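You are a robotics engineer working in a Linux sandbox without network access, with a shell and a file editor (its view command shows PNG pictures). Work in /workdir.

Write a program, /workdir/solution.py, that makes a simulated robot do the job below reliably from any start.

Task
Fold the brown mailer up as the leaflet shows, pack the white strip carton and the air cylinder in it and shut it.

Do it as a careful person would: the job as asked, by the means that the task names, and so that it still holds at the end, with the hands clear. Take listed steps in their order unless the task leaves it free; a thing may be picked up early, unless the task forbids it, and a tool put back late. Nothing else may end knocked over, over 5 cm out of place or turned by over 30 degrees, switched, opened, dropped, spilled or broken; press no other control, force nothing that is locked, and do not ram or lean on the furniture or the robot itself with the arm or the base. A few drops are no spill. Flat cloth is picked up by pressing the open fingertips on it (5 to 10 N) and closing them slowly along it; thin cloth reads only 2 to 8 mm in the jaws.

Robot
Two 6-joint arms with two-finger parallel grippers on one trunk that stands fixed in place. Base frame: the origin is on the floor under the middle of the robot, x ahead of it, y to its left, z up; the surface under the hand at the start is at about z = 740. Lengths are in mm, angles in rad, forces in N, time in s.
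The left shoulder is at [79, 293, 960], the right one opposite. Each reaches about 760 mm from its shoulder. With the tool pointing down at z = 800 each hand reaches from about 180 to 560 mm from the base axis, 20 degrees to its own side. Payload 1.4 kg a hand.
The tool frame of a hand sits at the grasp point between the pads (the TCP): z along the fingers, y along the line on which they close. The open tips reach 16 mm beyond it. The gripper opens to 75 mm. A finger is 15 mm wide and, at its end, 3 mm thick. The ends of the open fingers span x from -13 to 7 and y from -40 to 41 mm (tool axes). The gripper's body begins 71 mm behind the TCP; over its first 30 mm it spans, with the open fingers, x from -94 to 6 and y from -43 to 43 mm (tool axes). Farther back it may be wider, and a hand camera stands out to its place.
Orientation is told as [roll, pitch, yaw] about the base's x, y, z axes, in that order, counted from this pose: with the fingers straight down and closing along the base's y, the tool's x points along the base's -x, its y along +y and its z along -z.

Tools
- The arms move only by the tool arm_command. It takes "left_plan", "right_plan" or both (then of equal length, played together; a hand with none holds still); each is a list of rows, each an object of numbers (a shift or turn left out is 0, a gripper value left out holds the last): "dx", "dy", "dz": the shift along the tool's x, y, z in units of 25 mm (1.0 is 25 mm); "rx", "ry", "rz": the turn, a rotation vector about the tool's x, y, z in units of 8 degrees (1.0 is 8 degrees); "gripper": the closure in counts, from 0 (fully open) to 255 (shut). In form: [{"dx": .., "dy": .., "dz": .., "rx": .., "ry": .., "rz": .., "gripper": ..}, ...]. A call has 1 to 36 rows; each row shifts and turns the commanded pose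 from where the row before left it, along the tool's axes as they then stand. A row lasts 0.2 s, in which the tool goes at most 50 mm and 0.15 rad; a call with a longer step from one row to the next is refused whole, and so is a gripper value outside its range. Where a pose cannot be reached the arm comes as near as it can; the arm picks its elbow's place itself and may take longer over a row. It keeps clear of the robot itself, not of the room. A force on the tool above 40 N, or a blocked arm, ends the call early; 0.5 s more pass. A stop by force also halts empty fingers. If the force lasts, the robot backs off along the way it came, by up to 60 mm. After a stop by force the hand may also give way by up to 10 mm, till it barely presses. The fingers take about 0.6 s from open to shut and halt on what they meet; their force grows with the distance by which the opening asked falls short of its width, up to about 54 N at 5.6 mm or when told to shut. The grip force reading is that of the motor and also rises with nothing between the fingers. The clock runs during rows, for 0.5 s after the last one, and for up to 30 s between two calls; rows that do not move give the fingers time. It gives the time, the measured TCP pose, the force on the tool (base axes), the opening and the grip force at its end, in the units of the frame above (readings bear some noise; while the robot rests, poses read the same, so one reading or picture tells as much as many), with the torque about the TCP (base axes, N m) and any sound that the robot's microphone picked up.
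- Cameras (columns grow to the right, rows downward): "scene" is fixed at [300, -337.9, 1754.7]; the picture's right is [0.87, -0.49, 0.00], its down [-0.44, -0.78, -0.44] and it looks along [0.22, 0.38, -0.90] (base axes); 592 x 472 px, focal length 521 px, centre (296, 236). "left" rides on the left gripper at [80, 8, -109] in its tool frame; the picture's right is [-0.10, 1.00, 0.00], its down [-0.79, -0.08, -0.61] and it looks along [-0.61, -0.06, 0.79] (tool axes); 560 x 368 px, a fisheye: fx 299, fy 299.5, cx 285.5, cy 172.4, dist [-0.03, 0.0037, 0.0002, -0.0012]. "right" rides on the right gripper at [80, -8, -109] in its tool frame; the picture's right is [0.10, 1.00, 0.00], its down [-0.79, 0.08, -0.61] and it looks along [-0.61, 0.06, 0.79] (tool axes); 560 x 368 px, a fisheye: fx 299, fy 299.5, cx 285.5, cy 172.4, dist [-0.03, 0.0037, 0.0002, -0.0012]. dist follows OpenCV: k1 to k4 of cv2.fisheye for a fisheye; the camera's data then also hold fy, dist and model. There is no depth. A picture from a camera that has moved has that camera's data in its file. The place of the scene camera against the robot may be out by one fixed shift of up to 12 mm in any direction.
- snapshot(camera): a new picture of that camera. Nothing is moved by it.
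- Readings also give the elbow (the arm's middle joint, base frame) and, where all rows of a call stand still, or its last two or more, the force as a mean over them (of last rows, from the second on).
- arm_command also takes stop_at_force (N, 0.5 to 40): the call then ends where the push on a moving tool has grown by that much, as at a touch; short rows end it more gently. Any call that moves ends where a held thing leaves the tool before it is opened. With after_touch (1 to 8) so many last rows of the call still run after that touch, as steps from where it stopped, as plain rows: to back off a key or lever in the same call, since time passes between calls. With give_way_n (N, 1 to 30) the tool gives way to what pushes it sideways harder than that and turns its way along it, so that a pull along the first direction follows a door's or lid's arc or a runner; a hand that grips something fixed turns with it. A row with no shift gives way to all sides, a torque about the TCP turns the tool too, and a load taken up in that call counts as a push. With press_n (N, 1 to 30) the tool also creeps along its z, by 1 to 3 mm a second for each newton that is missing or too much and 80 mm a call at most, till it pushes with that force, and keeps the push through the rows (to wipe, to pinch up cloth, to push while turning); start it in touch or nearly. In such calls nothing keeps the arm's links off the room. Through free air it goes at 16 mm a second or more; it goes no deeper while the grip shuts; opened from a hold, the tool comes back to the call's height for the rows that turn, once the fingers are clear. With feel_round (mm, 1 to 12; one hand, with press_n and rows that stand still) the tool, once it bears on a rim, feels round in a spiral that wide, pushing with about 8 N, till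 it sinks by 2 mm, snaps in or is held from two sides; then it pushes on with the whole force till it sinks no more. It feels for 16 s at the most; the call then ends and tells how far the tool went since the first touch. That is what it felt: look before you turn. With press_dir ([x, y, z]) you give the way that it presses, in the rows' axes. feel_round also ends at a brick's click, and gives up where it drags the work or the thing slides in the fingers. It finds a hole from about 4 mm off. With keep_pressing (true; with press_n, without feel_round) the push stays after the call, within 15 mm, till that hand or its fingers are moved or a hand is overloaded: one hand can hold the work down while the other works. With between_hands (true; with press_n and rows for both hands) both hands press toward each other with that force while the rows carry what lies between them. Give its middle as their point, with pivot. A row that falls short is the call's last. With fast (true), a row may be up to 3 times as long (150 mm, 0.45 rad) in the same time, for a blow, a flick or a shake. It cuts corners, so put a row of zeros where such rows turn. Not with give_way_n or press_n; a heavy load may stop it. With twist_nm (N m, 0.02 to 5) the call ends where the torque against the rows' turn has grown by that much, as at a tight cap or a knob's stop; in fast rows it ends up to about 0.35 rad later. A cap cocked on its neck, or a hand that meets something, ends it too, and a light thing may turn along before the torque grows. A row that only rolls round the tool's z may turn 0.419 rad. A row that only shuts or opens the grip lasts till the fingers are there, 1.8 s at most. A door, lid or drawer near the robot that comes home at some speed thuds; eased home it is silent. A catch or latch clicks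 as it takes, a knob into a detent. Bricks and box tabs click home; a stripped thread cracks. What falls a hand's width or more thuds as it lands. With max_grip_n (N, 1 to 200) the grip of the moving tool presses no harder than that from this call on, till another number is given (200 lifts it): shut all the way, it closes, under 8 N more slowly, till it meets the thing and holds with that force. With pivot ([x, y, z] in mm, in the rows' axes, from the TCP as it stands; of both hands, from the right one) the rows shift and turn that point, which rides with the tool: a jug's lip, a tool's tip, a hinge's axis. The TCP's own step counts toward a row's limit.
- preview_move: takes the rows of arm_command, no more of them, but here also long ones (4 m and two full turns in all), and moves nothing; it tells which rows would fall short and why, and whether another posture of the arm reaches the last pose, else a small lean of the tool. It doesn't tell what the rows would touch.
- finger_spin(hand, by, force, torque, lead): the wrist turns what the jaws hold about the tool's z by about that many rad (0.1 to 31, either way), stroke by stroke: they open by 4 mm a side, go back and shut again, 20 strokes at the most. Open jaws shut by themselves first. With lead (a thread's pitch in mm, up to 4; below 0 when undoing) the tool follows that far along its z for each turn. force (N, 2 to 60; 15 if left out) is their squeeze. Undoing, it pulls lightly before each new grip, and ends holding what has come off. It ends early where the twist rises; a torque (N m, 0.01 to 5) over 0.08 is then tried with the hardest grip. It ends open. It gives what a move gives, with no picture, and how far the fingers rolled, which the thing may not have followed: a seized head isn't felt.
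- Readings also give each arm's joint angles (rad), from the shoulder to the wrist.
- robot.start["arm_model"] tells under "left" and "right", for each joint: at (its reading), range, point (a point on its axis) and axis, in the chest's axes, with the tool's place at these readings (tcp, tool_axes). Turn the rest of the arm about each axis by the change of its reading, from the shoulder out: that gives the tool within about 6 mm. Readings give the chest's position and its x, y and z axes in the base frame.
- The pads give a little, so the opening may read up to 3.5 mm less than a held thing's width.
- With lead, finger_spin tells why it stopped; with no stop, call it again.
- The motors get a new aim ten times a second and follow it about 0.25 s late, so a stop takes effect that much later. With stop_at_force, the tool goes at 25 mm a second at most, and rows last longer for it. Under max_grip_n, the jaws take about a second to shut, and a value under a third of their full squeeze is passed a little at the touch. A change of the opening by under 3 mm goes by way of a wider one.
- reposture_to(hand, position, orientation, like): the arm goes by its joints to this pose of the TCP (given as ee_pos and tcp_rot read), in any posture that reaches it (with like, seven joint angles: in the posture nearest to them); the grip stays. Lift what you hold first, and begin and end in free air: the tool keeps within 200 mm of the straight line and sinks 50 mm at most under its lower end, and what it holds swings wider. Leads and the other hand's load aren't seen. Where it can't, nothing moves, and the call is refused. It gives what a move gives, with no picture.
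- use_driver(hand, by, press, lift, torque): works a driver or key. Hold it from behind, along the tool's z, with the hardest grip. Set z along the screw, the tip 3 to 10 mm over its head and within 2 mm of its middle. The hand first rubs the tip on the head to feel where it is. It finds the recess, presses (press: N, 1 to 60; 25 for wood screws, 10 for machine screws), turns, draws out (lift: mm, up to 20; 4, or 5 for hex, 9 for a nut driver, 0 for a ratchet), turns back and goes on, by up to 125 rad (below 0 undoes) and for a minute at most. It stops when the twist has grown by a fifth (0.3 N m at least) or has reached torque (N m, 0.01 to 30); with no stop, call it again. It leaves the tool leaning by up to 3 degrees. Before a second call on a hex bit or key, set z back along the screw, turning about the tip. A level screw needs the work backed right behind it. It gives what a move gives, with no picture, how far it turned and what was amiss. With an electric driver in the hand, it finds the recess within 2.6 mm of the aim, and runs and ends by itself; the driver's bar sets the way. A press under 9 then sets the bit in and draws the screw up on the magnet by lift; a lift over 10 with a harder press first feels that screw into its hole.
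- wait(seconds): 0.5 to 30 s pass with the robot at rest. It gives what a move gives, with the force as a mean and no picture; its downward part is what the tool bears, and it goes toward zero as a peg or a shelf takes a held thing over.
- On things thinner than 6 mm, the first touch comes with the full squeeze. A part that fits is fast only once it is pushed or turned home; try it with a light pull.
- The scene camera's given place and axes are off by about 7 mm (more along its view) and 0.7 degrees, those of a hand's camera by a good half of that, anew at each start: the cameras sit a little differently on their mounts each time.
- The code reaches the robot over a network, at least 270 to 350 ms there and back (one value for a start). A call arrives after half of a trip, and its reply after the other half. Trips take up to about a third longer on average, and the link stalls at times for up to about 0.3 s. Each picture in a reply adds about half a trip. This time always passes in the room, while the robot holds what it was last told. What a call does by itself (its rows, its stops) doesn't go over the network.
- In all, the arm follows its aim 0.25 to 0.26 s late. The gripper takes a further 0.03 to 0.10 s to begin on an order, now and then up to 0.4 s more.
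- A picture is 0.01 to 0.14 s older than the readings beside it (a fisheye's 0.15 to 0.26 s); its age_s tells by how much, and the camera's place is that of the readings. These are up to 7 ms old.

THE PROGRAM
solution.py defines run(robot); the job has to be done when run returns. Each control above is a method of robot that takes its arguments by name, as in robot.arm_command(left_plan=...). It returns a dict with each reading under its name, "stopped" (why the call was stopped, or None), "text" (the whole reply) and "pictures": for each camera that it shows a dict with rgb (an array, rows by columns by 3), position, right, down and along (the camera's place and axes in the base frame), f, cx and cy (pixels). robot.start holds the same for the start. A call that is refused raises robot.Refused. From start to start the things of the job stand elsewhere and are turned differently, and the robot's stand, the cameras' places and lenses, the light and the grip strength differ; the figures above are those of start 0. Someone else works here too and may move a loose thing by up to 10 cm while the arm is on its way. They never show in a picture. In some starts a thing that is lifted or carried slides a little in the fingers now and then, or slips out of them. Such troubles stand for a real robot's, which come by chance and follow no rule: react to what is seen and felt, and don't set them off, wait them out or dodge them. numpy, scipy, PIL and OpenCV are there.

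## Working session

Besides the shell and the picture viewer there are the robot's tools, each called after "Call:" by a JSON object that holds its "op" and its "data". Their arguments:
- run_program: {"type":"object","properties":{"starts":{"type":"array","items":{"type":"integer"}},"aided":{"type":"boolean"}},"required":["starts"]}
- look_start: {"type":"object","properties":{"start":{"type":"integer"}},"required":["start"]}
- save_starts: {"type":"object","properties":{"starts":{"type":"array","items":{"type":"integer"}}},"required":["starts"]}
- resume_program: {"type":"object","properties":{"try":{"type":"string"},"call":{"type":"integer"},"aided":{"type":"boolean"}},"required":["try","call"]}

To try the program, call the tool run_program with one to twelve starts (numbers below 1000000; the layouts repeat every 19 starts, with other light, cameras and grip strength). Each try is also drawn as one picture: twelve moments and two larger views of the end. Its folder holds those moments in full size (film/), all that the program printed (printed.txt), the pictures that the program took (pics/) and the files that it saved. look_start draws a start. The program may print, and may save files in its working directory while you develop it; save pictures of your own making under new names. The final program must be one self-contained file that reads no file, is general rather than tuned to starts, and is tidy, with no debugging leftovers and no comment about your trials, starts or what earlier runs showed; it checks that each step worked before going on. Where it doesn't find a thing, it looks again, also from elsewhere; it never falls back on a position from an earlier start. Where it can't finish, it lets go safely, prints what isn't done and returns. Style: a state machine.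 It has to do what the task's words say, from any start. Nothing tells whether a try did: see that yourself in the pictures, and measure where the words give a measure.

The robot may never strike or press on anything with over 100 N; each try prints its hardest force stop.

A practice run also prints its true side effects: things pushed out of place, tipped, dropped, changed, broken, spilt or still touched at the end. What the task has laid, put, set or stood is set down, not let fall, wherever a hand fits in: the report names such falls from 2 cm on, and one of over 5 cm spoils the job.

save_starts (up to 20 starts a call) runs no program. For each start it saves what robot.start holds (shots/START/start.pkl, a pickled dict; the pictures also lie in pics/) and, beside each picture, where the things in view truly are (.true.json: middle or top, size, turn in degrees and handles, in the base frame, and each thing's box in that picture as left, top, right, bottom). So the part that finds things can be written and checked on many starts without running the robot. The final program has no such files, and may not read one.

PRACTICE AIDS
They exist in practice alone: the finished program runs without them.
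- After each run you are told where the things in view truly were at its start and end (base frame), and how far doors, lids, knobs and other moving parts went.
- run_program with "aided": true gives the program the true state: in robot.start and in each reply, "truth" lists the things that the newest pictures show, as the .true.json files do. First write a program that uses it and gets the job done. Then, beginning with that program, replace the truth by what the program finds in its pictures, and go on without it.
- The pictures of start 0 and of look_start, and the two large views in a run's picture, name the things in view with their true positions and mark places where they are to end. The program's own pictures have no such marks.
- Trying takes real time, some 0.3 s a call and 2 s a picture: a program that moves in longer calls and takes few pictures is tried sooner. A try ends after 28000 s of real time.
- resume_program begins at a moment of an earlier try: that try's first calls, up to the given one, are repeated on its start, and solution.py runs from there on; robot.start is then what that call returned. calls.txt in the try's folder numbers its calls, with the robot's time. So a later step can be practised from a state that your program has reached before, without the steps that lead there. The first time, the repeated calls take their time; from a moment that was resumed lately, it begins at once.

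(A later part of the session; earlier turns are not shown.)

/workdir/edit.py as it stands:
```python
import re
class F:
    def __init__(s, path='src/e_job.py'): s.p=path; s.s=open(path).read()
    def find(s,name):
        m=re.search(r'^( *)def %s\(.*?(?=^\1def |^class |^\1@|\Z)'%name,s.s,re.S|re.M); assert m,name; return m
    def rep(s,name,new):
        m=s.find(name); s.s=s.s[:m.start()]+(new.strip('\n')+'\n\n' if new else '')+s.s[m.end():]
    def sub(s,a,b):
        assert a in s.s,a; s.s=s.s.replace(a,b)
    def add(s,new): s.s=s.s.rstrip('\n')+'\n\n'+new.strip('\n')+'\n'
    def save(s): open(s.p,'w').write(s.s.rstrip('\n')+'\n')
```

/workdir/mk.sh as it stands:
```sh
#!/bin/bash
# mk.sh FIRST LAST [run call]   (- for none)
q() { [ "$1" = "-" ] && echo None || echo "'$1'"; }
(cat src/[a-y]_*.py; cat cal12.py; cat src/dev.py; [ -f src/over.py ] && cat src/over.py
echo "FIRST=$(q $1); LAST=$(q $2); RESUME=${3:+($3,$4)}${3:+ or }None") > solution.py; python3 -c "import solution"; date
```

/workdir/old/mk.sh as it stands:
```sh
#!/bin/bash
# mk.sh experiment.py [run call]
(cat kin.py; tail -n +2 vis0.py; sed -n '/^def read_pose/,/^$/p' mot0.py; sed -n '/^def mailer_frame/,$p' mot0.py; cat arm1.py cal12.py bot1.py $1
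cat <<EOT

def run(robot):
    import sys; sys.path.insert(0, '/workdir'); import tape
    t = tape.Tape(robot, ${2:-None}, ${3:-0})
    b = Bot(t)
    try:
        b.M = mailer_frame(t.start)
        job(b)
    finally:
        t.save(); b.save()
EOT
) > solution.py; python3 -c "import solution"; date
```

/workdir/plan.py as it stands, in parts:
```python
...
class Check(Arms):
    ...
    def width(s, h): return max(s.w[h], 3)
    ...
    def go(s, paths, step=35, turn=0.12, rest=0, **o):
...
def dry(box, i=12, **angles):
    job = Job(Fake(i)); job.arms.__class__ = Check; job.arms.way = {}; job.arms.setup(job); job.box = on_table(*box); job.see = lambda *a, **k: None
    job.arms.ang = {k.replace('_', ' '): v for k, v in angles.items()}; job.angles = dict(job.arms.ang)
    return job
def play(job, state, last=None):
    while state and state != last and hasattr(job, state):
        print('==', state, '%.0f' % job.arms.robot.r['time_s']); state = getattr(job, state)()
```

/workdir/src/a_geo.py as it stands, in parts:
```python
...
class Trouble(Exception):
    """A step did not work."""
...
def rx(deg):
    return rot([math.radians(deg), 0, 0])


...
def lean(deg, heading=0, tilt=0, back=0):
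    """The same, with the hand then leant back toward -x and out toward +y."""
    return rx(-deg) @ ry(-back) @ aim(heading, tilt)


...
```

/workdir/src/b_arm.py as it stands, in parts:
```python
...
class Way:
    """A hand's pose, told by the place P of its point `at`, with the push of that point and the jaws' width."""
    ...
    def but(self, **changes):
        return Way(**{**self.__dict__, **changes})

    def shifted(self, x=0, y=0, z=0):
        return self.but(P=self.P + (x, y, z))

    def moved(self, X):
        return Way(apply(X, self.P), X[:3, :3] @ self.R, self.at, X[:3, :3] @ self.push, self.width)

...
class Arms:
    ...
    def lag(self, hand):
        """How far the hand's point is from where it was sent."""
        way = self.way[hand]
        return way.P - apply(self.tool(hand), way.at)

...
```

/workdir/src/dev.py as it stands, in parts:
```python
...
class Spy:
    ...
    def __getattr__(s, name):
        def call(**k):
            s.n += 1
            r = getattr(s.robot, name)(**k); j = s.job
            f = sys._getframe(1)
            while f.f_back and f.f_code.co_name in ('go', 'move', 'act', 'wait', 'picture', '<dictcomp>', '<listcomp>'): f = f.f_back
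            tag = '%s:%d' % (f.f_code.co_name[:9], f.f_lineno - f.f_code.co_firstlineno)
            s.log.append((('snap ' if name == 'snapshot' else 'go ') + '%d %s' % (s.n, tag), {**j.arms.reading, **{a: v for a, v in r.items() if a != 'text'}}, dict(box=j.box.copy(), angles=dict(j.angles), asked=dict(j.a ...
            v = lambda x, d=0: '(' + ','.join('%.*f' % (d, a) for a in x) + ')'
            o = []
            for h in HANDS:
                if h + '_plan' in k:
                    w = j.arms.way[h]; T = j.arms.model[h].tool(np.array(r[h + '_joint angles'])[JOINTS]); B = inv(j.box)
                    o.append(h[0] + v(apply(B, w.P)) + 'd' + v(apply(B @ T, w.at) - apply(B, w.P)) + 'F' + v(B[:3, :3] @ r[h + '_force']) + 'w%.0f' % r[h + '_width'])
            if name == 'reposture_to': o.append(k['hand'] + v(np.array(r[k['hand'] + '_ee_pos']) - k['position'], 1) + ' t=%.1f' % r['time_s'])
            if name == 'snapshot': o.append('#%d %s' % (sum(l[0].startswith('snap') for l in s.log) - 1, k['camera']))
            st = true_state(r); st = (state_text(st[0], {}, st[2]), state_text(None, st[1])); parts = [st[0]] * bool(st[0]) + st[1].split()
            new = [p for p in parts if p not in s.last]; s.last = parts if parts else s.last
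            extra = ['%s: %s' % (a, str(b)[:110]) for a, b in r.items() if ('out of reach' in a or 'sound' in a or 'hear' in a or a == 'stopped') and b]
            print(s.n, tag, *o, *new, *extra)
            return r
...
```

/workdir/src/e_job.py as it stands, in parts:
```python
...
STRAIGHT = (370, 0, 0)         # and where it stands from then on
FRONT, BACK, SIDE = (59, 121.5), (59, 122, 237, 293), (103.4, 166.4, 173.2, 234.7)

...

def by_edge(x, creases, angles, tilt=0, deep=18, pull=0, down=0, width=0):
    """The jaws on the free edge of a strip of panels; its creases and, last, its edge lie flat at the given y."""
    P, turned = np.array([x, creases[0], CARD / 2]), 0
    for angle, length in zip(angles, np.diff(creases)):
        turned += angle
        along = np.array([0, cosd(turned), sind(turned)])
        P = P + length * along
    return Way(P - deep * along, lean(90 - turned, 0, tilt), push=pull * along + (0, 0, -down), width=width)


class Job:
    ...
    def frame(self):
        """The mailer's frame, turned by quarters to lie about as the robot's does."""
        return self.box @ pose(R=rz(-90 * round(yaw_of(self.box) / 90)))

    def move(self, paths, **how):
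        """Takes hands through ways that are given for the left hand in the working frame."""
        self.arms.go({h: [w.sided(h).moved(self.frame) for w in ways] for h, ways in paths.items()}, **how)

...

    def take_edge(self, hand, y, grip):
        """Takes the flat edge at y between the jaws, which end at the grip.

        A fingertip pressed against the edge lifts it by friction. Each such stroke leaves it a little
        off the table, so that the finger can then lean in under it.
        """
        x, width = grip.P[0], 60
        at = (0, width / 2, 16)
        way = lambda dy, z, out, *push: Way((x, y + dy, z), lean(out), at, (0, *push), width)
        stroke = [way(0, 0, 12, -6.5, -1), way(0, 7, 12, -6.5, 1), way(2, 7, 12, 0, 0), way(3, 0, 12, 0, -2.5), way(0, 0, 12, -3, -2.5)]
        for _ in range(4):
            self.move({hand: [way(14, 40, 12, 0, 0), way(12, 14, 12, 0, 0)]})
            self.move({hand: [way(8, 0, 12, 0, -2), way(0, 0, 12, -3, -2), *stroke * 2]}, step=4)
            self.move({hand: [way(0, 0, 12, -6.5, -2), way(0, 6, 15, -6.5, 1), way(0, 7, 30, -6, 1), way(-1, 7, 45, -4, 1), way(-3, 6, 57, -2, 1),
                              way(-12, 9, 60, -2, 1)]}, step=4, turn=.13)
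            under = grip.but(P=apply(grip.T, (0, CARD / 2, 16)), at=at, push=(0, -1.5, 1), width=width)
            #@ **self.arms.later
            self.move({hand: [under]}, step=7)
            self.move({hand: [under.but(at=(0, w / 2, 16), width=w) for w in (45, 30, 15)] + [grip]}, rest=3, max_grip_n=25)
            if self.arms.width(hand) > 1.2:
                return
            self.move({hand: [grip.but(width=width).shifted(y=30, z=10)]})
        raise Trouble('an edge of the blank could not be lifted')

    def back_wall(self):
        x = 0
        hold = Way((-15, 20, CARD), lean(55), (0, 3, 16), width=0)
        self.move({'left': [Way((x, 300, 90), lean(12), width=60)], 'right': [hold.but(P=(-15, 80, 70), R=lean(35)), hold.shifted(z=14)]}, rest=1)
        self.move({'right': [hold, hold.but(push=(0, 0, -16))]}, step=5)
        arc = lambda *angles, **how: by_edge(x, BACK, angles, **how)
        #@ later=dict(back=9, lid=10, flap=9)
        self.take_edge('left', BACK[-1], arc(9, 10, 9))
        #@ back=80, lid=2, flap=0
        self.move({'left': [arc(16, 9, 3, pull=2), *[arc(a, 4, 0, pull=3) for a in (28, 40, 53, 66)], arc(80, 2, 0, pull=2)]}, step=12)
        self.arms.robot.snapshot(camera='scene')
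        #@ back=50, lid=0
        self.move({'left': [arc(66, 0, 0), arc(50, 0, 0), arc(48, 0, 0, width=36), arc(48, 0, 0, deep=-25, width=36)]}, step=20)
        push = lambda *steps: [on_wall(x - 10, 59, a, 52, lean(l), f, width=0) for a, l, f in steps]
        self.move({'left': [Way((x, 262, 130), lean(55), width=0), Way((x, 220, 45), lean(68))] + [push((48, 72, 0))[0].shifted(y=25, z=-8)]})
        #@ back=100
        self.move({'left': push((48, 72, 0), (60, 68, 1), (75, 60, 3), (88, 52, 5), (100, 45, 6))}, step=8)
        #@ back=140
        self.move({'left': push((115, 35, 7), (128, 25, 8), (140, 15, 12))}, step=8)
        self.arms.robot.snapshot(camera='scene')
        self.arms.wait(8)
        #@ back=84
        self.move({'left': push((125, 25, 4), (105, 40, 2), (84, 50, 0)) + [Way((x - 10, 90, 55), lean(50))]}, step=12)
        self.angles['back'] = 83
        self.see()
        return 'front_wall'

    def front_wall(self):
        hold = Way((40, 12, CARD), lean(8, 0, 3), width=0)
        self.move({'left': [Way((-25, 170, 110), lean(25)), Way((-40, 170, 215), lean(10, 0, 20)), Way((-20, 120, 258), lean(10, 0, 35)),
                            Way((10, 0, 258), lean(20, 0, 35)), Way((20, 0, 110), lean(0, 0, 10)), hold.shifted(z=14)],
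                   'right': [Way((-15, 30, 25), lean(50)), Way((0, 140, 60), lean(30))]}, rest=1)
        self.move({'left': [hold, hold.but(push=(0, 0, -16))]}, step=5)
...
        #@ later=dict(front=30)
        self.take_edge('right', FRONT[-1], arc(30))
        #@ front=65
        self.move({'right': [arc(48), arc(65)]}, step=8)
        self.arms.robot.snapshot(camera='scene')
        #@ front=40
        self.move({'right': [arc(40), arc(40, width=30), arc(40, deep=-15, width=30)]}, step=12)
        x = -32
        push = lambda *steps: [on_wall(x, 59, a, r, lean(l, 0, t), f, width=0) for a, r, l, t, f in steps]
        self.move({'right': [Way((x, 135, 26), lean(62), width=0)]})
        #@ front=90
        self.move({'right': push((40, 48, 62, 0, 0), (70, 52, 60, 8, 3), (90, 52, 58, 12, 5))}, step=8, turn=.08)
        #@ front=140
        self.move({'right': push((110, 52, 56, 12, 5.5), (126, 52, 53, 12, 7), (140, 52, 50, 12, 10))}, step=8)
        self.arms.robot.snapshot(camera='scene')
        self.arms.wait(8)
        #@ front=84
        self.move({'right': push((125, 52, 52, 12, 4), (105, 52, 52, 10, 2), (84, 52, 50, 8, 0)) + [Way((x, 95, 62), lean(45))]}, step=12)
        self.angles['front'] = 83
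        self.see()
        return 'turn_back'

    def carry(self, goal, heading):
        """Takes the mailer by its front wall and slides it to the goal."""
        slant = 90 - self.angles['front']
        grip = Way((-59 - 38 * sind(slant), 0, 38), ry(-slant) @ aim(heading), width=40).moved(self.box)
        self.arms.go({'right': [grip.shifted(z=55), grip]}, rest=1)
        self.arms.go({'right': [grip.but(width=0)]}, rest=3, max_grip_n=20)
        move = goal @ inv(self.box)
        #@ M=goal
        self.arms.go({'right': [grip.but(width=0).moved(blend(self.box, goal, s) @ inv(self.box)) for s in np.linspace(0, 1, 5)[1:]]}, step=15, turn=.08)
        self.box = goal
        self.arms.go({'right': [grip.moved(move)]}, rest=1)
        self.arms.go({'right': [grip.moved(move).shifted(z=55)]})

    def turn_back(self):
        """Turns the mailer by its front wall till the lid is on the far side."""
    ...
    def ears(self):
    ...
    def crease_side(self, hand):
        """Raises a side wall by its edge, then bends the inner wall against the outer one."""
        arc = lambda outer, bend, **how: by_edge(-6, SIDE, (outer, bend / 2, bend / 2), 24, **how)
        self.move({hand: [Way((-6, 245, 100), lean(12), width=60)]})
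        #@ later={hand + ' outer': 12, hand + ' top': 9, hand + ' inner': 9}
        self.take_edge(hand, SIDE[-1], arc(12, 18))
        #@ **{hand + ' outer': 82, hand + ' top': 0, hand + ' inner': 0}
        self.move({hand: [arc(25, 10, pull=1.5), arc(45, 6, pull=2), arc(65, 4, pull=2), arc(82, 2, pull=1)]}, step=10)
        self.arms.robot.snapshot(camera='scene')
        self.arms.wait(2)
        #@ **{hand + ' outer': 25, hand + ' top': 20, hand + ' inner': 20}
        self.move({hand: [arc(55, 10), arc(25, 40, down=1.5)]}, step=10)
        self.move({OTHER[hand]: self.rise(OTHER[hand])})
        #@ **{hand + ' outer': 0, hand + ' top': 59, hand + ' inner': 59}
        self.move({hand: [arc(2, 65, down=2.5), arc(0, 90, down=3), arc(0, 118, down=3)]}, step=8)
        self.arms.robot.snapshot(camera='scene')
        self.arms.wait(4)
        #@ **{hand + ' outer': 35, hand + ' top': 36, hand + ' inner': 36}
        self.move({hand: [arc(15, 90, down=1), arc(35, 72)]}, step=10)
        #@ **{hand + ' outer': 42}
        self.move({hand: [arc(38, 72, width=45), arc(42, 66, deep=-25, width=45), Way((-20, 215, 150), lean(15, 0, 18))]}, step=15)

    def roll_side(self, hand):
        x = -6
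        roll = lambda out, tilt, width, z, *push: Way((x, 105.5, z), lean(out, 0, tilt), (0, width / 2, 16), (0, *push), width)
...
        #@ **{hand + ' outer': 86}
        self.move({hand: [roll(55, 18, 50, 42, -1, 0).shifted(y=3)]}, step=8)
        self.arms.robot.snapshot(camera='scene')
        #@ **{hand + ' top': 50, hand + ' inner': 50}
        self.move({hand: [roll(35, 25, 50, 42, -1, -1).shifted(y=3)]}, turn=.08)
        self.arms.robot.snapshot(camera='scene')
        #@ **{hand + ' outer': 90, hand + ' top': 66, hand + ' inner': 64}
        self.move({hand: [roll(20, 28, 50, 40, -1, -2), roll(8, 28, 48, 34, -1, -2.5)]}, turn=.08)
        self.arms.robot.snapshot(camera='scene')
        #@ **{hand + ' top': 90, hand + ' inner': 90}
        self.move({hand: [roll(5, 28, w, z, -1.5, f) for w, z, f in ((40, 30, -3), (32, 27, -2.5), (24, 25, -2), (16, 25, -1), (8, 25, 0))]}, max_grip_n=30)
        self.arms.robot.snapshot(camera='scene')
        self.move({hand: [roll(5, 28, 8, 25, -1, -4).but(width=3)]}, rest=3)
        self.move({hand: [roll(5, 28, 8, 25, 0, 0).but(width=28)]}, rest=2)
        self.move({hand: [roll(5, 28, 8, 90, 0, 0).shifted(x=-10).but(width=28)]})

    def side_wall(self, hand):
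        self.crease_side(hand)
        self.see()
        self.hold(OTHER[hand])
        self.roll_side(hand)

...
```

```bash
cd /workdir; rm src/over.py; python3 - <<'E'
from edit import F
f=F()
f.sub("pull=0, down=0, width=0):","pull=0, down=0, width=PINCH):")
f.sub("FRONT, BACK, SIDE =","PINCH = 0.3                    # the opening to ask for on card\nFRONT, BACK, SIDE =")
f.rep('take_edge','''
    def take_edge(self, hand, creases, lifted, force, grip):
        """Takes the free edge of a flat strip of panels between the jaws, which end at the grip.

        A fingertip pressed against the edge flicks it up by friction till the creases stand at the
        angles `lifted`. It then stays far enough off the table for a jaw to go under it.
        """
        x, y = grip.P[0], creases[-1]
        upright = lambda dy, z, *push: Way((x, y + dy, z), lean(11), (0, 31, 16), (0, *push), 62)
        low = lambda dy, z, out=62: Way((x, y + dy, z), lean(out) @ lean(90 - out).T @ rx(0) @ lean(90 - out), (0, 25, 16), width=50)
        low = lambda dy, z: Way((x, y + dy, z), turned, (0, 25, 16), width=50)
        finger = grip.R[:, 1]
        turned = rx(math.degrees(math.atan2(-finger[2], finger[1])) * -1 - 62) @ grip.R
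        for _ in range(4):
            edges = [by_edge(x, creases, s * np.array(lifted), deep=0, pull=-force) for s in (.3, .65, 1)]
            flick = [upright(e.P[1] - y, e.P[2], e.push[1], e.push[2] + force / 4) for e in edges]
            self.move({hand: [upright(16, 40, 0, 0), upright(13, 14, 0, 0)]})
            self.move({hand: [upright(9, 0, 0, -2.5), upright(0, 0, -3, -2.5)]}, step=4)
            self.move({hand: [upright(0, 0, -force, -1.5), *flick, flick[-1].but(push=(0, 0, 0)).shifted(y=4), upright(16, flick[-1].P[2], 0, 0)]}, step=25)
            self.move({hand: [low(16, 14), low(10, 4)]})
            self.move({hand: [low(-15, 4)]}, step=7)
            if abs((self.frame[:3, 1] @ self.arms.lag(hand))) < 9:
                #@ **self.arms.later
                self.move({hand: [grip.but(width=50)]}, step=10)
                self.move({hand: [grip]}, rest=1)
                if self.arms.width(hand) > 1.2:
                    return
                self.move({hand: [grip.but(width=50)]})
            self.move({hand: [low(20, 20)]})
            force += .7
        raise Trouble('an edge of the blank could not be lifted')
''')
f.sub('''        low = lambda dy, z, out=62: Way((x, y + dy, z), lean(out) @ lean(90 - out).T @ rx(0) @ lean(90 - out), (0, 25, 16), width=50)
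        low = lambda dy, z: Way((x, y + dy, z), turned, (0, 25, 16), width=50)
        finger = grip.R[:, 1]
        turned = rx(math.degrees(math.atan2(-finger[2], finger[1])) * -1 - 62) @ grip.R
''','''        low = lambda dy, z: Way((x, y + dy, z), grip.R, (-8, 25, 16), width=50)
''')
f.sub("self.take_edge('left', BACK[-1], arc(9, 10, 9))","self.take_edge('left', BACK, (11, 10, 4), 4, arc(12, 9, 7))")
f.sub("self.take_edge('right', FRONT[-1], arc(30))","self.take_edge('right', FRONT, [30], 8, arc(28))")
f.sub("self.take_edge(hand, SIDE[-1], arc(12, 18))","self.take_edge(hand, SIDE, (18, 9, 8), 5, arc(14, 14))")
f.sub("(-8, 25, 16), width=50)","(0, 25, 16), width=50)")
f.sub("self.arms.go({'right': [grip.but(width=0)]}, rest=3, max_grip_n=20)","self.arms.go({'right': [grip.but(width=PINCH)]}, rest=1)")
f.sub("grip.but(width=0).moved(blend","grip.but(width=PINCH).moved(blend")
f.sub("(8, 25, 0))]}, max_grip_n=30)","(8, 25, 0))]})")
f.sub("roll(5, 28, 8, 25, -1, -4).but(width=3)","roll(5, 28, 8, 25, -1, -4).but(width=5)")
f.save()
f=F('src/dev.py')
f.sub("'w%.0f' % r[h + '_width'])","'w%.0f' % r[h + '_width'] + ('g%.0f' % r[h + '_grasp_force'] if w.width and r[h + '_grasp_force'] > 4 else ''))")
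f.save()
E
cat > p1.py <<'E'
from plan import *
j=dry((335,-60,90)); 
play(j,'back_wall','turn_back')
j.arms.quiet=True; j.turn_back(); j.ears(); j.arms.quiet=False
j.side_wall('left')
E
python3 p1.py | grep -v "^.\{22\}r-box=6(body/front)$" | grep -v "^.\{22\}l-box=-2(body/right wing)$"; ./mk.sh - pack 22 18
```

```text
== back_wall 0
 0   4.1 back_wall:3  l-q4=0.14
11  31.8 back_wall:14 r-box=6(body/front) l-jump=0.38
== front_wall 48
15  54.2 front_wal:2  l-box=-0(body/right wing)
18  60.5 take_edge:13 hands=23(yawmotor/yawmotor) l-box=-2(body/right wing)
19  63.0 take_edge:14 hands=18(yawmotor/yawmotor) l-box=-2(body/right wing) cmd=6(yawmotor/finger+)
22  68.5 take_edge:19 l-box=-2(body/right wing) r-tab=6(finger-)
27  79.0 front_wal:18 l-box=-2(body/right wing) r-bar=18(cam/bar)
28  81.3 front_wal:20 hands=24(body/finger+) l-box=-2(body/right wing) r-bar=18(cam/bar)
29  92.4 front_wal:24 l-box=-2(body/right wing) r-bar=18(cam/bar)
73 238.2 take_edge:14 l-box=4(finger-/left wing)
81 261.2 crease_si:14 l-box=-1(finger-/left inner)
82 267.7 crease_si:18 l-box=6(finger-/left inner)
89 285.4 roll_side:11 l-box=2(finger+/left front ear)
90 287.3 roll_side:14 l-box=-6(finger-/left inner)
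91 289.2 roll_side:16 l-box=-7(finger-/left inner)
92 290.9 roll_side:17 l-box=4(finger-/left inner)
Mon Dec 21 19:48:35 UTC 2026
```

```bash
cd /workdir; ls; wc -l src/*.py; cat src/e_job.py
```

```text
__pycache__
arm1.py
bot1.py
box.py
cal12.py
edit.py
geo.py
kin.py
lib0.py
mk.sh
mont.py
mot0.py
old
p1.py
p2.py
p3.py
ph.py
pics
plan.py
runs
shots
solution.py
src
start0
tape.py
vis0.py
  137 src/a_geo.py
  246 src/b_arm.py
   34 src/c_box.py
   91 src/dev.py
  321 src/e_job.py
  829 total
# ---------------------------------------------------------------- the job

SIDEWAYS = (335, -60, 90)      # where the mailer lies while its front and back walls are raised
STRAIGHT = (370, 0, 0)         # and where it stands from then on
PINCH = 0.3                    # the opening to ask for on card
FRONT, BACK, SIDE = (59, 121.5), (59, 122, 237, 293), (103.4, 166.4, 173.2, 234.7)


def on_wall(x, hinge, angle, r, R, push=0, off=3, **rest):
    """The fingertip on the outside of a wall that stands at that angle on the crease y = hinge."""
    along = np.array([0, cosd(angle), sind(angle)])
    out = np.array([0, sind(angle), -cosd(angle)])
    return Way((x, hinge, CARD / 2) + r * along + off * out, R, push=-push * out, **rest)


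def on_panel(name, point, angles, R, push=0, off=3, **rest):
    """The fingertip on the outside of a panel, at a point that is told as the blank lies flat."""
    T = panel_poses(angles)[name]
    return Way(apply(T, (*point, -off)), R, push=push * T[:3, 2], **rest)


def by_edge(x, creases, angles, tilt=0, deep=18, pull=0, down=0, width=PINCH):
    """The jaws on the free edge of a strip of panels; its creases and, last, its edge lie flat at the given y."""
    P, turned = np.array([x, creases[0], CARD / 2]), 0
    for angle, length in zip(angles, np.diff(creases)):
        turned += angle
        along = np.array([0, cosd(turned), sind(turned)])
        P = P + length * along
    return Way(P - deep * along, lean(90 - turned, 0, tilt), push=pull * along + (0, 0, -down), width=width)


class Job:
    def __init__(self, robot):
        self.arms = Arms(robot)
        self.box, self.angles = np.eye(4), {}

    @property
    def frame(self):
        """The mailer's frame, turned by quarters to lie about as the robot's does."""
        return self.box @ pose(R=rz(-90 * round(yaw_of(self.box) / 90)))

    def move(self, paths, **how):
        """Takes hands through ways that are given for the left hand in the working frame."""
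        self.arms.go({h: [w.sided(h).moved(self.frame) for w in ways] for h, ways in paths.items()}, **how)

    def here(self, hand):
        return self.arms.way[hand].moved(inv(self.frame)).sided(hand)

    def see(self):
        true_see(self)

    def survey(self):
        self.see()
        return 'turn_blank'

    def drag(self, goal):
        """Slides the flat blank toward the goal under two fingertips, set far apart on small panels."""
        spots = [(x, s * y, CARD) for x, y in ((-90, 127), (0, 135), (90, 127), (185, 115), (265, 0), (-90, 0)) for s in (1, -1)]
        for share in (1, .7, .5, .3):
            stops = [blend(self.box, goal, s) for s in np.linspace(0, share, 7)]
            tracks = [np.array([apply(T, spot) for T in stops]) for spot in spots]
            handy = {h: [t for t in tracks if t[:, 0].min() > 268 and self.arms.span(h, t).max() < 530] for h in HANDS}
            pairs = [((a - b)[:, 1].min(), a, b) for a in handy['left'] for b in handy['right']]
            apart, *pair = max(pairs, key=lambda p: p[0], default=(0,))
            if apart > 190:
                break
        else:
            raise Trouble('the blank lies out of reach')
        ways = {h: [Way(P, self.arms.stance(h, P), push=2.5 * unit(v + 1e-6) + (0, 0, -4.5), width=0)
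                    for P, v in zip(track, np.gradient(track, axis=0))] for h, track in zip(HANDS, pair)}
        both = lambda k, *legs: {h: [ways[h][k].shifted(z=z).but(push=(0, 0, -f)) for z, f in legs] for h in HANDS}
        self.arms.go(both(0, (45, 0), (10, 0)))
        self.arms.go(both(0, (0, 0), (0, 4.5)), step=6)
        self.arms.go(ways, step=16, turn=.08)
        self.arms.go(both(-1, (0, 4), (0, 0), (10, 0), (45, 0)), step=15)
        self.box = stops[-1]

    def turn_blank(self):
        x, y, yaw = SIDEWAYS
        left = yaw - yaw_of(self.box)
        if abs(left) < 5 and np.hypot(*(self.box[:2, 3] - (x, y))) < 12:
            self.arms.anchor()
            return 'back_wall'
        stages = max(1, math.ceil(abs(left) / 62))
        goal = blend(self.box, on_table(x, y, yaw), 1 / stages)
        self.drag(goal)
        self.see()
        return 'turn_blank'

    def take_edge(self, hand, creases, lifted, force, grip):
        """Takes the free edge of a flat strip of panels between the jaws, which end at the grip.

        A fingertip pressed against the edge flicks it up by friction till the creases stand at the
        angles `lifted`. It then stays far enough off the table for a jaw to go under it.
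        """
        x, y = grip.P[0], creases[-1]
        upright = lambda dy, z, *push: Way((x, y + dy, z), lean(11), (0, 31, 16), (0, *push), 62)
        low = lambda dy, z: Way((x, y + dy, z), grip.R, (0, 25, 16), width=50)
        for _ in range(4):
            edges = [by_edge(x, creases, s * np.array(lifted), deep=0, pull=-force) for s in (.3, .65, 1)]
            flick = [upright(e.P[1] - y, e.P[2], e.push[1], e.push[2] + force / 4) for e in edges]
            self.move({hand: [upright(16, 40, 0, 0), upright(13, 14, 0, 0)]})
            self.move({hand: [upright(9, 0, 0, -2.5), upright(0, 0, -3, -2.5)]}, step=4)
            self.move({hand: [upright(0, 0, -force, -1.5), *flick, flick[-1].but(push=(0, 0, 0)).shifted(y=4), upright(16, flick[-1].P[2], 0, 0)]}, step=25)
            self.move({hand: [low(16, 14), low(10, 4)]})
            self.move({hand: [low(-15, 4)]}, step=7)
            if abs((self.frame[:3, 1] @ self.arms.lag(hand))) < 9:
                #@ **self.arms.later
                self.move({hand: [grip.but(width=50)]}, step=10)
                self.move({hand: [grip]}, rest=1)
                if self.arms.width(hand) > 1.2:
                    return
                self.move({hand: [grip.but(width=50)]})
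            self.move({hand: [low(20, 20)]})
            force += .7
        raise Trouble('an edge of the blank could not be lifted')

    def back_wall(self):
        x = 0
        hold = Way((-15, 20, CARD), lean(55), (0, 3, 16), width=0)
        self.move({'left': [Way((x, 300, 90), lean(12), width=60)], 'right': [hold.but(P=(-15, 80, 70), R=lean(35)), hold.shifted(z=14)]}, rest=1)
        self.move({'right': [hold, hold.but(push=(0, 0, -16))]}, step=5)
        arc = lambda *angles, **how: by_edge(x, BACK, angles, **how)
        #@ later=dict(back=9, lid=10, flap=9)
        self.take_edge('left', BACK, (11, 10, 4), 4, arc(12, 9, 7))
        #@ back=80, lid=2, flap=0
        self.move({'left': [arc(16, 9, 3, pull=2), *[arc(a, 4, 0, pull=3) for a in (28, 40, 53, 66)], arc(80, 2, 0, pull=2)]}, step=12)
        self.arms.robot.snapshot(camera='scene')
        #@ back=50, lid=0
        self.move({'left': [arc(66, 0, 0), arc(50, 0, 0), arc(48, 0, 0, width=36), arc(48, 0, 0, deep=-25, width=36)]}, step=20)
        push = lambda *steps: [on_wall(x - 10, 59, a, 52, lean(l), f, width=0) for a, l, f in steps]
        self.move({'left': [Way((x, 262, 130), lean(55), width=0), Way((x, 220, 45), lean(68))] + [push((48, 72, 0))[0].shifted(y=25, z=-8)]})
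        #@ back=100
        self.move({'left': push((48, 72, 0), (60, 68, 1), (75, 60, 3), (88, 52, 5), (100, 45, 6))}, step=8)
        #@ back=140
        self.move({'left': push((115, 35, 7), (128, 25, 8), (140, 15, 12))}, step=8)
        self.arms.robot.snapshot(camera='scene')
        self.arms.wait(8)
        #@ back=84
        self.move({'left': push((125, 25, 4), (105, 40, 2), (84, 50, 0)) + [Way((x - 10, 90, 55), lean(50))]}, step=12)
        self.angles['back'] = 83
        self.see()
        return 'front_wall'

    def front_wall(self):
        hold = Way((40, 12, CARD), lean(8, 0, 3), width=0)
        self.move({'left': [Way((-25, 170, 110), lean(25)), Way((-40, 170, 215), lean(10, 0, 20)), Way((-20, 120, 258), lean(10, 0, 35)),
                            Way((10, 0, 258), lean(20, 0, 35)), Way((20, 0, 110), lean(0, 0, 10)), hold.shifted(z=14)],
                   'right': [Way((-15, 30, 25), lean(50)), Way((0, 140, 60), lean(30))]}, rest=1)
        self.move({'left': [hold, hold.but(push=(0, 0, -16))]}, step=5)
        arc = lambda angle, **how: by_edge(-22, FRONT, [angle], **how)
        #@ later=dict(front=30)
        self.take_edge('right', FRONT, [30], 8, arc(28))
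        #@ front=65
        self.move({'right': [arc(48), arc(65)]}, step=8)
        self.arms.robot.snapshot(camera='scene')
        #@ front=40
        self.move({'right': [arc(40), arc(40, width=30), arc(40, deep=-15, width=30)]}, step=12)
        x = -32
        push = lambda *steps: [on_wall(x, 59, a, r, lean(l, 0, t), f, width=0) for a, r, l, t, f in steps]
        self.move({'right': [Way((x, 135, 26), lean(62), width=0)]})
        #@ front=90
        self.move({'right': push((40, 48, 62, 0, 0), (70, 52, 60, 8, 3), (90, 52, 58, 12, 5))}, step=8, turn=.08)
        #@ front=140
        self.move({'right': push((110, 52, 56, 12, 5.5), (126, 52, 53, 12, 7), (140, 52, 50, 12, 10))}, step=8)
        self.arms.robot.snapshot(camera='scene')
        self.arms.wait(8)
        #@ front=84
        self.move({'right': push((125, 52, 52, 12, 4), (105, 52, 52, 10, 2), (84, 52, 50, 8, 0)) + [Way((x, 95, 62), lean(45))]}, step=12)
        self.angles['front'] = 83
        self.see()
        return 'turn_back'

    def carry(self, goal, heading):
        """Takes the mailer by its front wall and slides it to the goal."""
        slant = 90 - self.angles['front']
        grip = Way((-59 - 38 * sind(slant), 0, 38), ry(-slant) @ aim(heading), width=40).moved(self.box)
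        self.arms.go({'right': [grip.shifted(z=55), grip]}, rest=1)
        self.arms.go({'right': [grip.but(width=PINCH)]}, rest=1)
        move = goal @ inv(self.box)
        #@ M=goal
        self.arms.go({'right': [grip.but(width=PINCH).moved(blend(self.box, goal, s) @ inv(self.box)) for s in np.linspace(0, 1, 5)[1:]]}, step=15, turn=.08)
        self.box = goal
        self.arms.go({'right': [grip.moved(move)]}, rest=1)
        self.arms.go({'right': [grip.moved(move).shifted(z=55)]})

    def turn_back(self):
        """Turns the mailer by its front wall till the lid is on the far side."""
        self.move({'left': [self.here('left').but(push=(0, 0, 0)), Way((35, 5, 130), lean(0, 0, 15)), Way((10, 10, 258), lean(20, 0, 35)), Way((-20, 120, 258), lean(10, 0, 35)),
                            Way((-60, 330, 200), lean(0, 0, 10))],
                   'right': [Way((-10, 140, 95), lean(25))]})
        self.see()
        self.carry(blend(self.box, on_table(*STRAIGHT), .5), -90)
        self.arms.go({'right': [Way((-115, 0, 95), aim(0)).moved(self.box), Way((-65, 0, 95), aim(90)).moved(self.box)]})
        self.see()
        self.carry(on_table(*STRAIGHT), 90)
        self.see()
        return 'ears'

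    def rise(self, hand):
        """Takes a hand out of the box and to its own side."""
        now = self.here(hand).but(push=(0, 0, 0))
        return [now, now.but(P=(now.P[0] - 10, now.P[1] + 15, max(95, now.P[2]))), Way((-40, 200, 130), lean(20, 0, 15))]

    def hold(self, hand):
        """Pins the base to the table."""
        way = Way((-14, 8, CARD), lean(23, 0, 25), (6.5, 3, 16), width=0)
        self.move({hand: [way.but(P=(-30, 150, 110)), way.but(P=(-20, 40, 90)), way.shifted(z=14)]})
        self.move({hand: [way, way.but(push=(0, 0, -16))]}, step=5)

    def front_ear(self, hand):
        at = lambda a, out, heading, back, f, off=4: on_panel('left front ear', (-83, 142), {**self.angles, 'left front ear': a}, lean(out, heading, 0, back), f, off, width=0)
        first = at(0, 10, 68, 20, 0, 18)
        self.move({hand: [first.shifted(z=70), first]})
        #@ **{hand + ' front ear': 70}
        self.move({hand: [at(0, 10, 68, 20, 0), at(35, 15, 58, 18, 1), at(70, 25, 35, 16, 1.5)]}, step=9)
        #@ **{hand + ' front ear': 140}
        self.move({hand: [at(95, 32, 15, 18, 1.5), at(120, 38, 0, 18, 1.5), at(140, 42, 0, 16, 2)]}, step=9)
        self.arms.robot.snapshot(camera='scene')
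        self.arms.wait(7)
        #@ **{hand + ' front ear': 83}
        self.move({hand: [at(110, 40, 0, 18, 1), at(83, 40, 0, 18, 0, 10), at(83, 45, 0, 10, 0, 60).shifted(z=10)]}, step=15)

    def back_ear(self, hand):
        at = lambda a, out, tilt, f, off=6: on_panel('left back ear', (86, 142), {**self.angles, 'left back ear': a}, lean(out, 0, tilt), f, off, width=0)
        first = at(0, 62, -8, 0, 20)
        self.move({hand: [first.shifted(-60, 50, 15), first.shifted(0, 45, 10), first]})
        #@ **{hand + ' back ear': 70}
        self.move({hand: [at(0, 62, -8, 0), at(35, 62, 0, 1), at(70, 62, 12, 2)]}, step=9)
        #@ **{hand + ' back ear': 140}
        self.move({hand: [at(95, 62, 24, 2.5), at(120, 60, 30, 3), at(148, 63, 32, 4.5)]}, step=9)
        self.arms.robot.snapshot(camera='scene')
        self.arms.wait(7)
        #@ **{hand + ' back ear': 83}
        self.move({hand: [at(110, 60, 30, 1), at(83, 55, 20, 0, 12), at(83, 45, 15, 0, 60).shifted(-20, 0, 15)]}, step=15)

    def nudge_walls(self, hand):
        """Pushes the front and back walls upright again."""
        back = lambda a, y, f=0, off=8: on_panel('back', (160, y), {'back': a}, lean(62, 0, -10), f, off, width=0)
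        #@ back=66
        self.move({hand: [back(66, 165, 0, 20).shifted(x=-50, z=-20), back(66, 165, 0, 16), back(66, 108, 0, 16)]}, step=20)
        #@ back=92
        self.move({hand: [back(93, 108, 1)]}, step=8, rest=2)
        #@ back=83
        self.move({hand: [back(78, 108), back(78, 170, 0, 12)]}, step=15)
        front = lambda a, y, f=0, off=4: on_panel('front', (-106, y), {'front': a}, lean(10, 62, 0, 20), f, off, width=0)
        #@ front=66
        self.move({hand: [Way((20, 180, 70), lean(40, 20, 0, 10)), front(66, 150, 0, 14).shifted(z=20), front(66, 70, 0, 14)]}, step=25)
        #@ front=92
        self.move({hand: [front(92, 70, 2)]}, step=8, rest=2)
        #@ front=83
        self.move({hand: [front(78, 70), front(78, 90, 0, 8).shifted(z=50)]}, step=15)

    def ears(self):
        for hand in ('right', 'left'):
            self.move({h: self.rise(h) for h in HANDS})
            self.hold(OTHER[hand])
            self.front_ear(hand)
            self.back_ear(hand)
            self.see()
        self.nudge_walls('left')
        self.see()
        return 'side_walls'

    def crease_side(self, hand):
        """Raises a side wall by its edge, then bends the inner wall against the outer one."""
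        arc = lambda outer, bend, **how: by_edge(-6, SIDE, (outer, bend / 2, bend / 2), 24, **how)
        self.move({hand: [Way((-6, 245, 100), lean(12), width=60)]})
        #@ later={hand + ' outer': 12, hand + ' top': 9, hand + ' inner': 9}
        self.take_edge(hand, SIDE, (18, 9, 8), 5, arc(14, 14))
        #@ **{hand + ' outer': 82, hand + ' top': 0, hand + ' inner': 0}
        self.move({hand: [arc(25, 10, pull=1.5), arc(45, 6, pull=2), arc(65, 4, pull=2), arc(82, 2, pull=1)]}, step=10)
        self.arms.robot.snapshot(camera='scene')
        self.arms.wait(2)
        #@ **{hand + ' outer': 25, hand + ' top': 20, hand + ' inner': 20}
        self.move({hand: [arc(55, 10), arc(25, 40, down=1.5)]}, step=10)
        self.move({OTHER[hand]: self.rise(OTHER[hand])})
        #@ **{hand + ' outer': 0, hand + ' top': 59, hand + ' inner': 59}
        self.move({hand: [arc(2, 65, down=2.5), arc(0, 90, down=3), arc(0, 118, down=3)]}, step=8)
        self.arms.robot.snapshot(camera='scene')
        self.arms.wait(4)
        #@ **{hand + ' outer': 35, hand + ' top': 36, hand + ' inner': 36}
        self.move({hand: [arc(15, 90, down=1), arc(35, 72)]}, step=10)
        #@ **{hand + ' outer': 42}
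        self.move({hand: [arc(38, 72, width=45), arc(42, 66, deep=-25, width=45), Way((-20, 215, 150), lean(15, 0, 18))]}, step=15)

    def roll_side(self, hand):
        x = -6
        roll = lambda out, tilt, width, z, *push: Way((x, 105.5, z), lean(out, 0, tilt), (0, width / 2, 16), (0, *push), width)
        self.move({hand: [roll(55, 18, 50, 42, 0, 0).shifted(y=85)]})
        #@ **{hand + ' outer': 86}
        self.move({hand: [roll(55, 18, 50, 42, -1, 0).shifted(y=3)]}, step=8)
        self.arms.robot.snapshot(camera='scene')
        #@ **{hand + ' top': 50, hand + ' inner': 50}
        self.move({hand: [roll(35, 25, 50, 42, -1, -1).shifted(y=3)]}, turn=.08)
        self.arms.robot.snapshot(camera='scene')
        #@ **{hand + ' outer': 90, hand + ' top': 66, hand + ' inner': 64}
        self.move({hand: [roll(20, 28, 50, 40, -1, -2), roll(8, 28, 48, 34, -1, -2.5)]}, turn=.08)
        self.arms.robot.snapshot(camera='scene')
        #@ **{hand + ' top': 90, hand + ' inner': 90}
        self.move({hand: [roll(5, 28, w, z, -1.5, f) for w, z, f in ((40, 30, -3), (32, 27, -2.5), (24, 25, -2), (16, 25, -1), (8, 25, 0))]})
        self.arms.robot.snapshot(camera='scene')
        self.move({hand: [roll(5, 28, 8, 25, -1, -4).but(width=5)]}, rest=3)
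        self.move({hand: [roll(5, 28, 8, 25, 0, 0).but(width=28)]}, rest=2)
        self.move({hand: [roll(5, 28, 8, 90, 0, 0).shifted(x=-10).but(width=28)]})

    def side_wall(self, hand):
        self.crease_side(hand)
        self.see()
        self.hold(OTHER[hand])
        self.roll_side(hand)

    def side_walls(self):
        self.side_wall('left')
        self.see()
        self.move({h: self.rise(h) for h in HANDS})
        self.hold('left')
        self.side_wall('right')
        self.move({h: self.rise(h) for h in HANDS})
        self.see()
        return 'pack'
```

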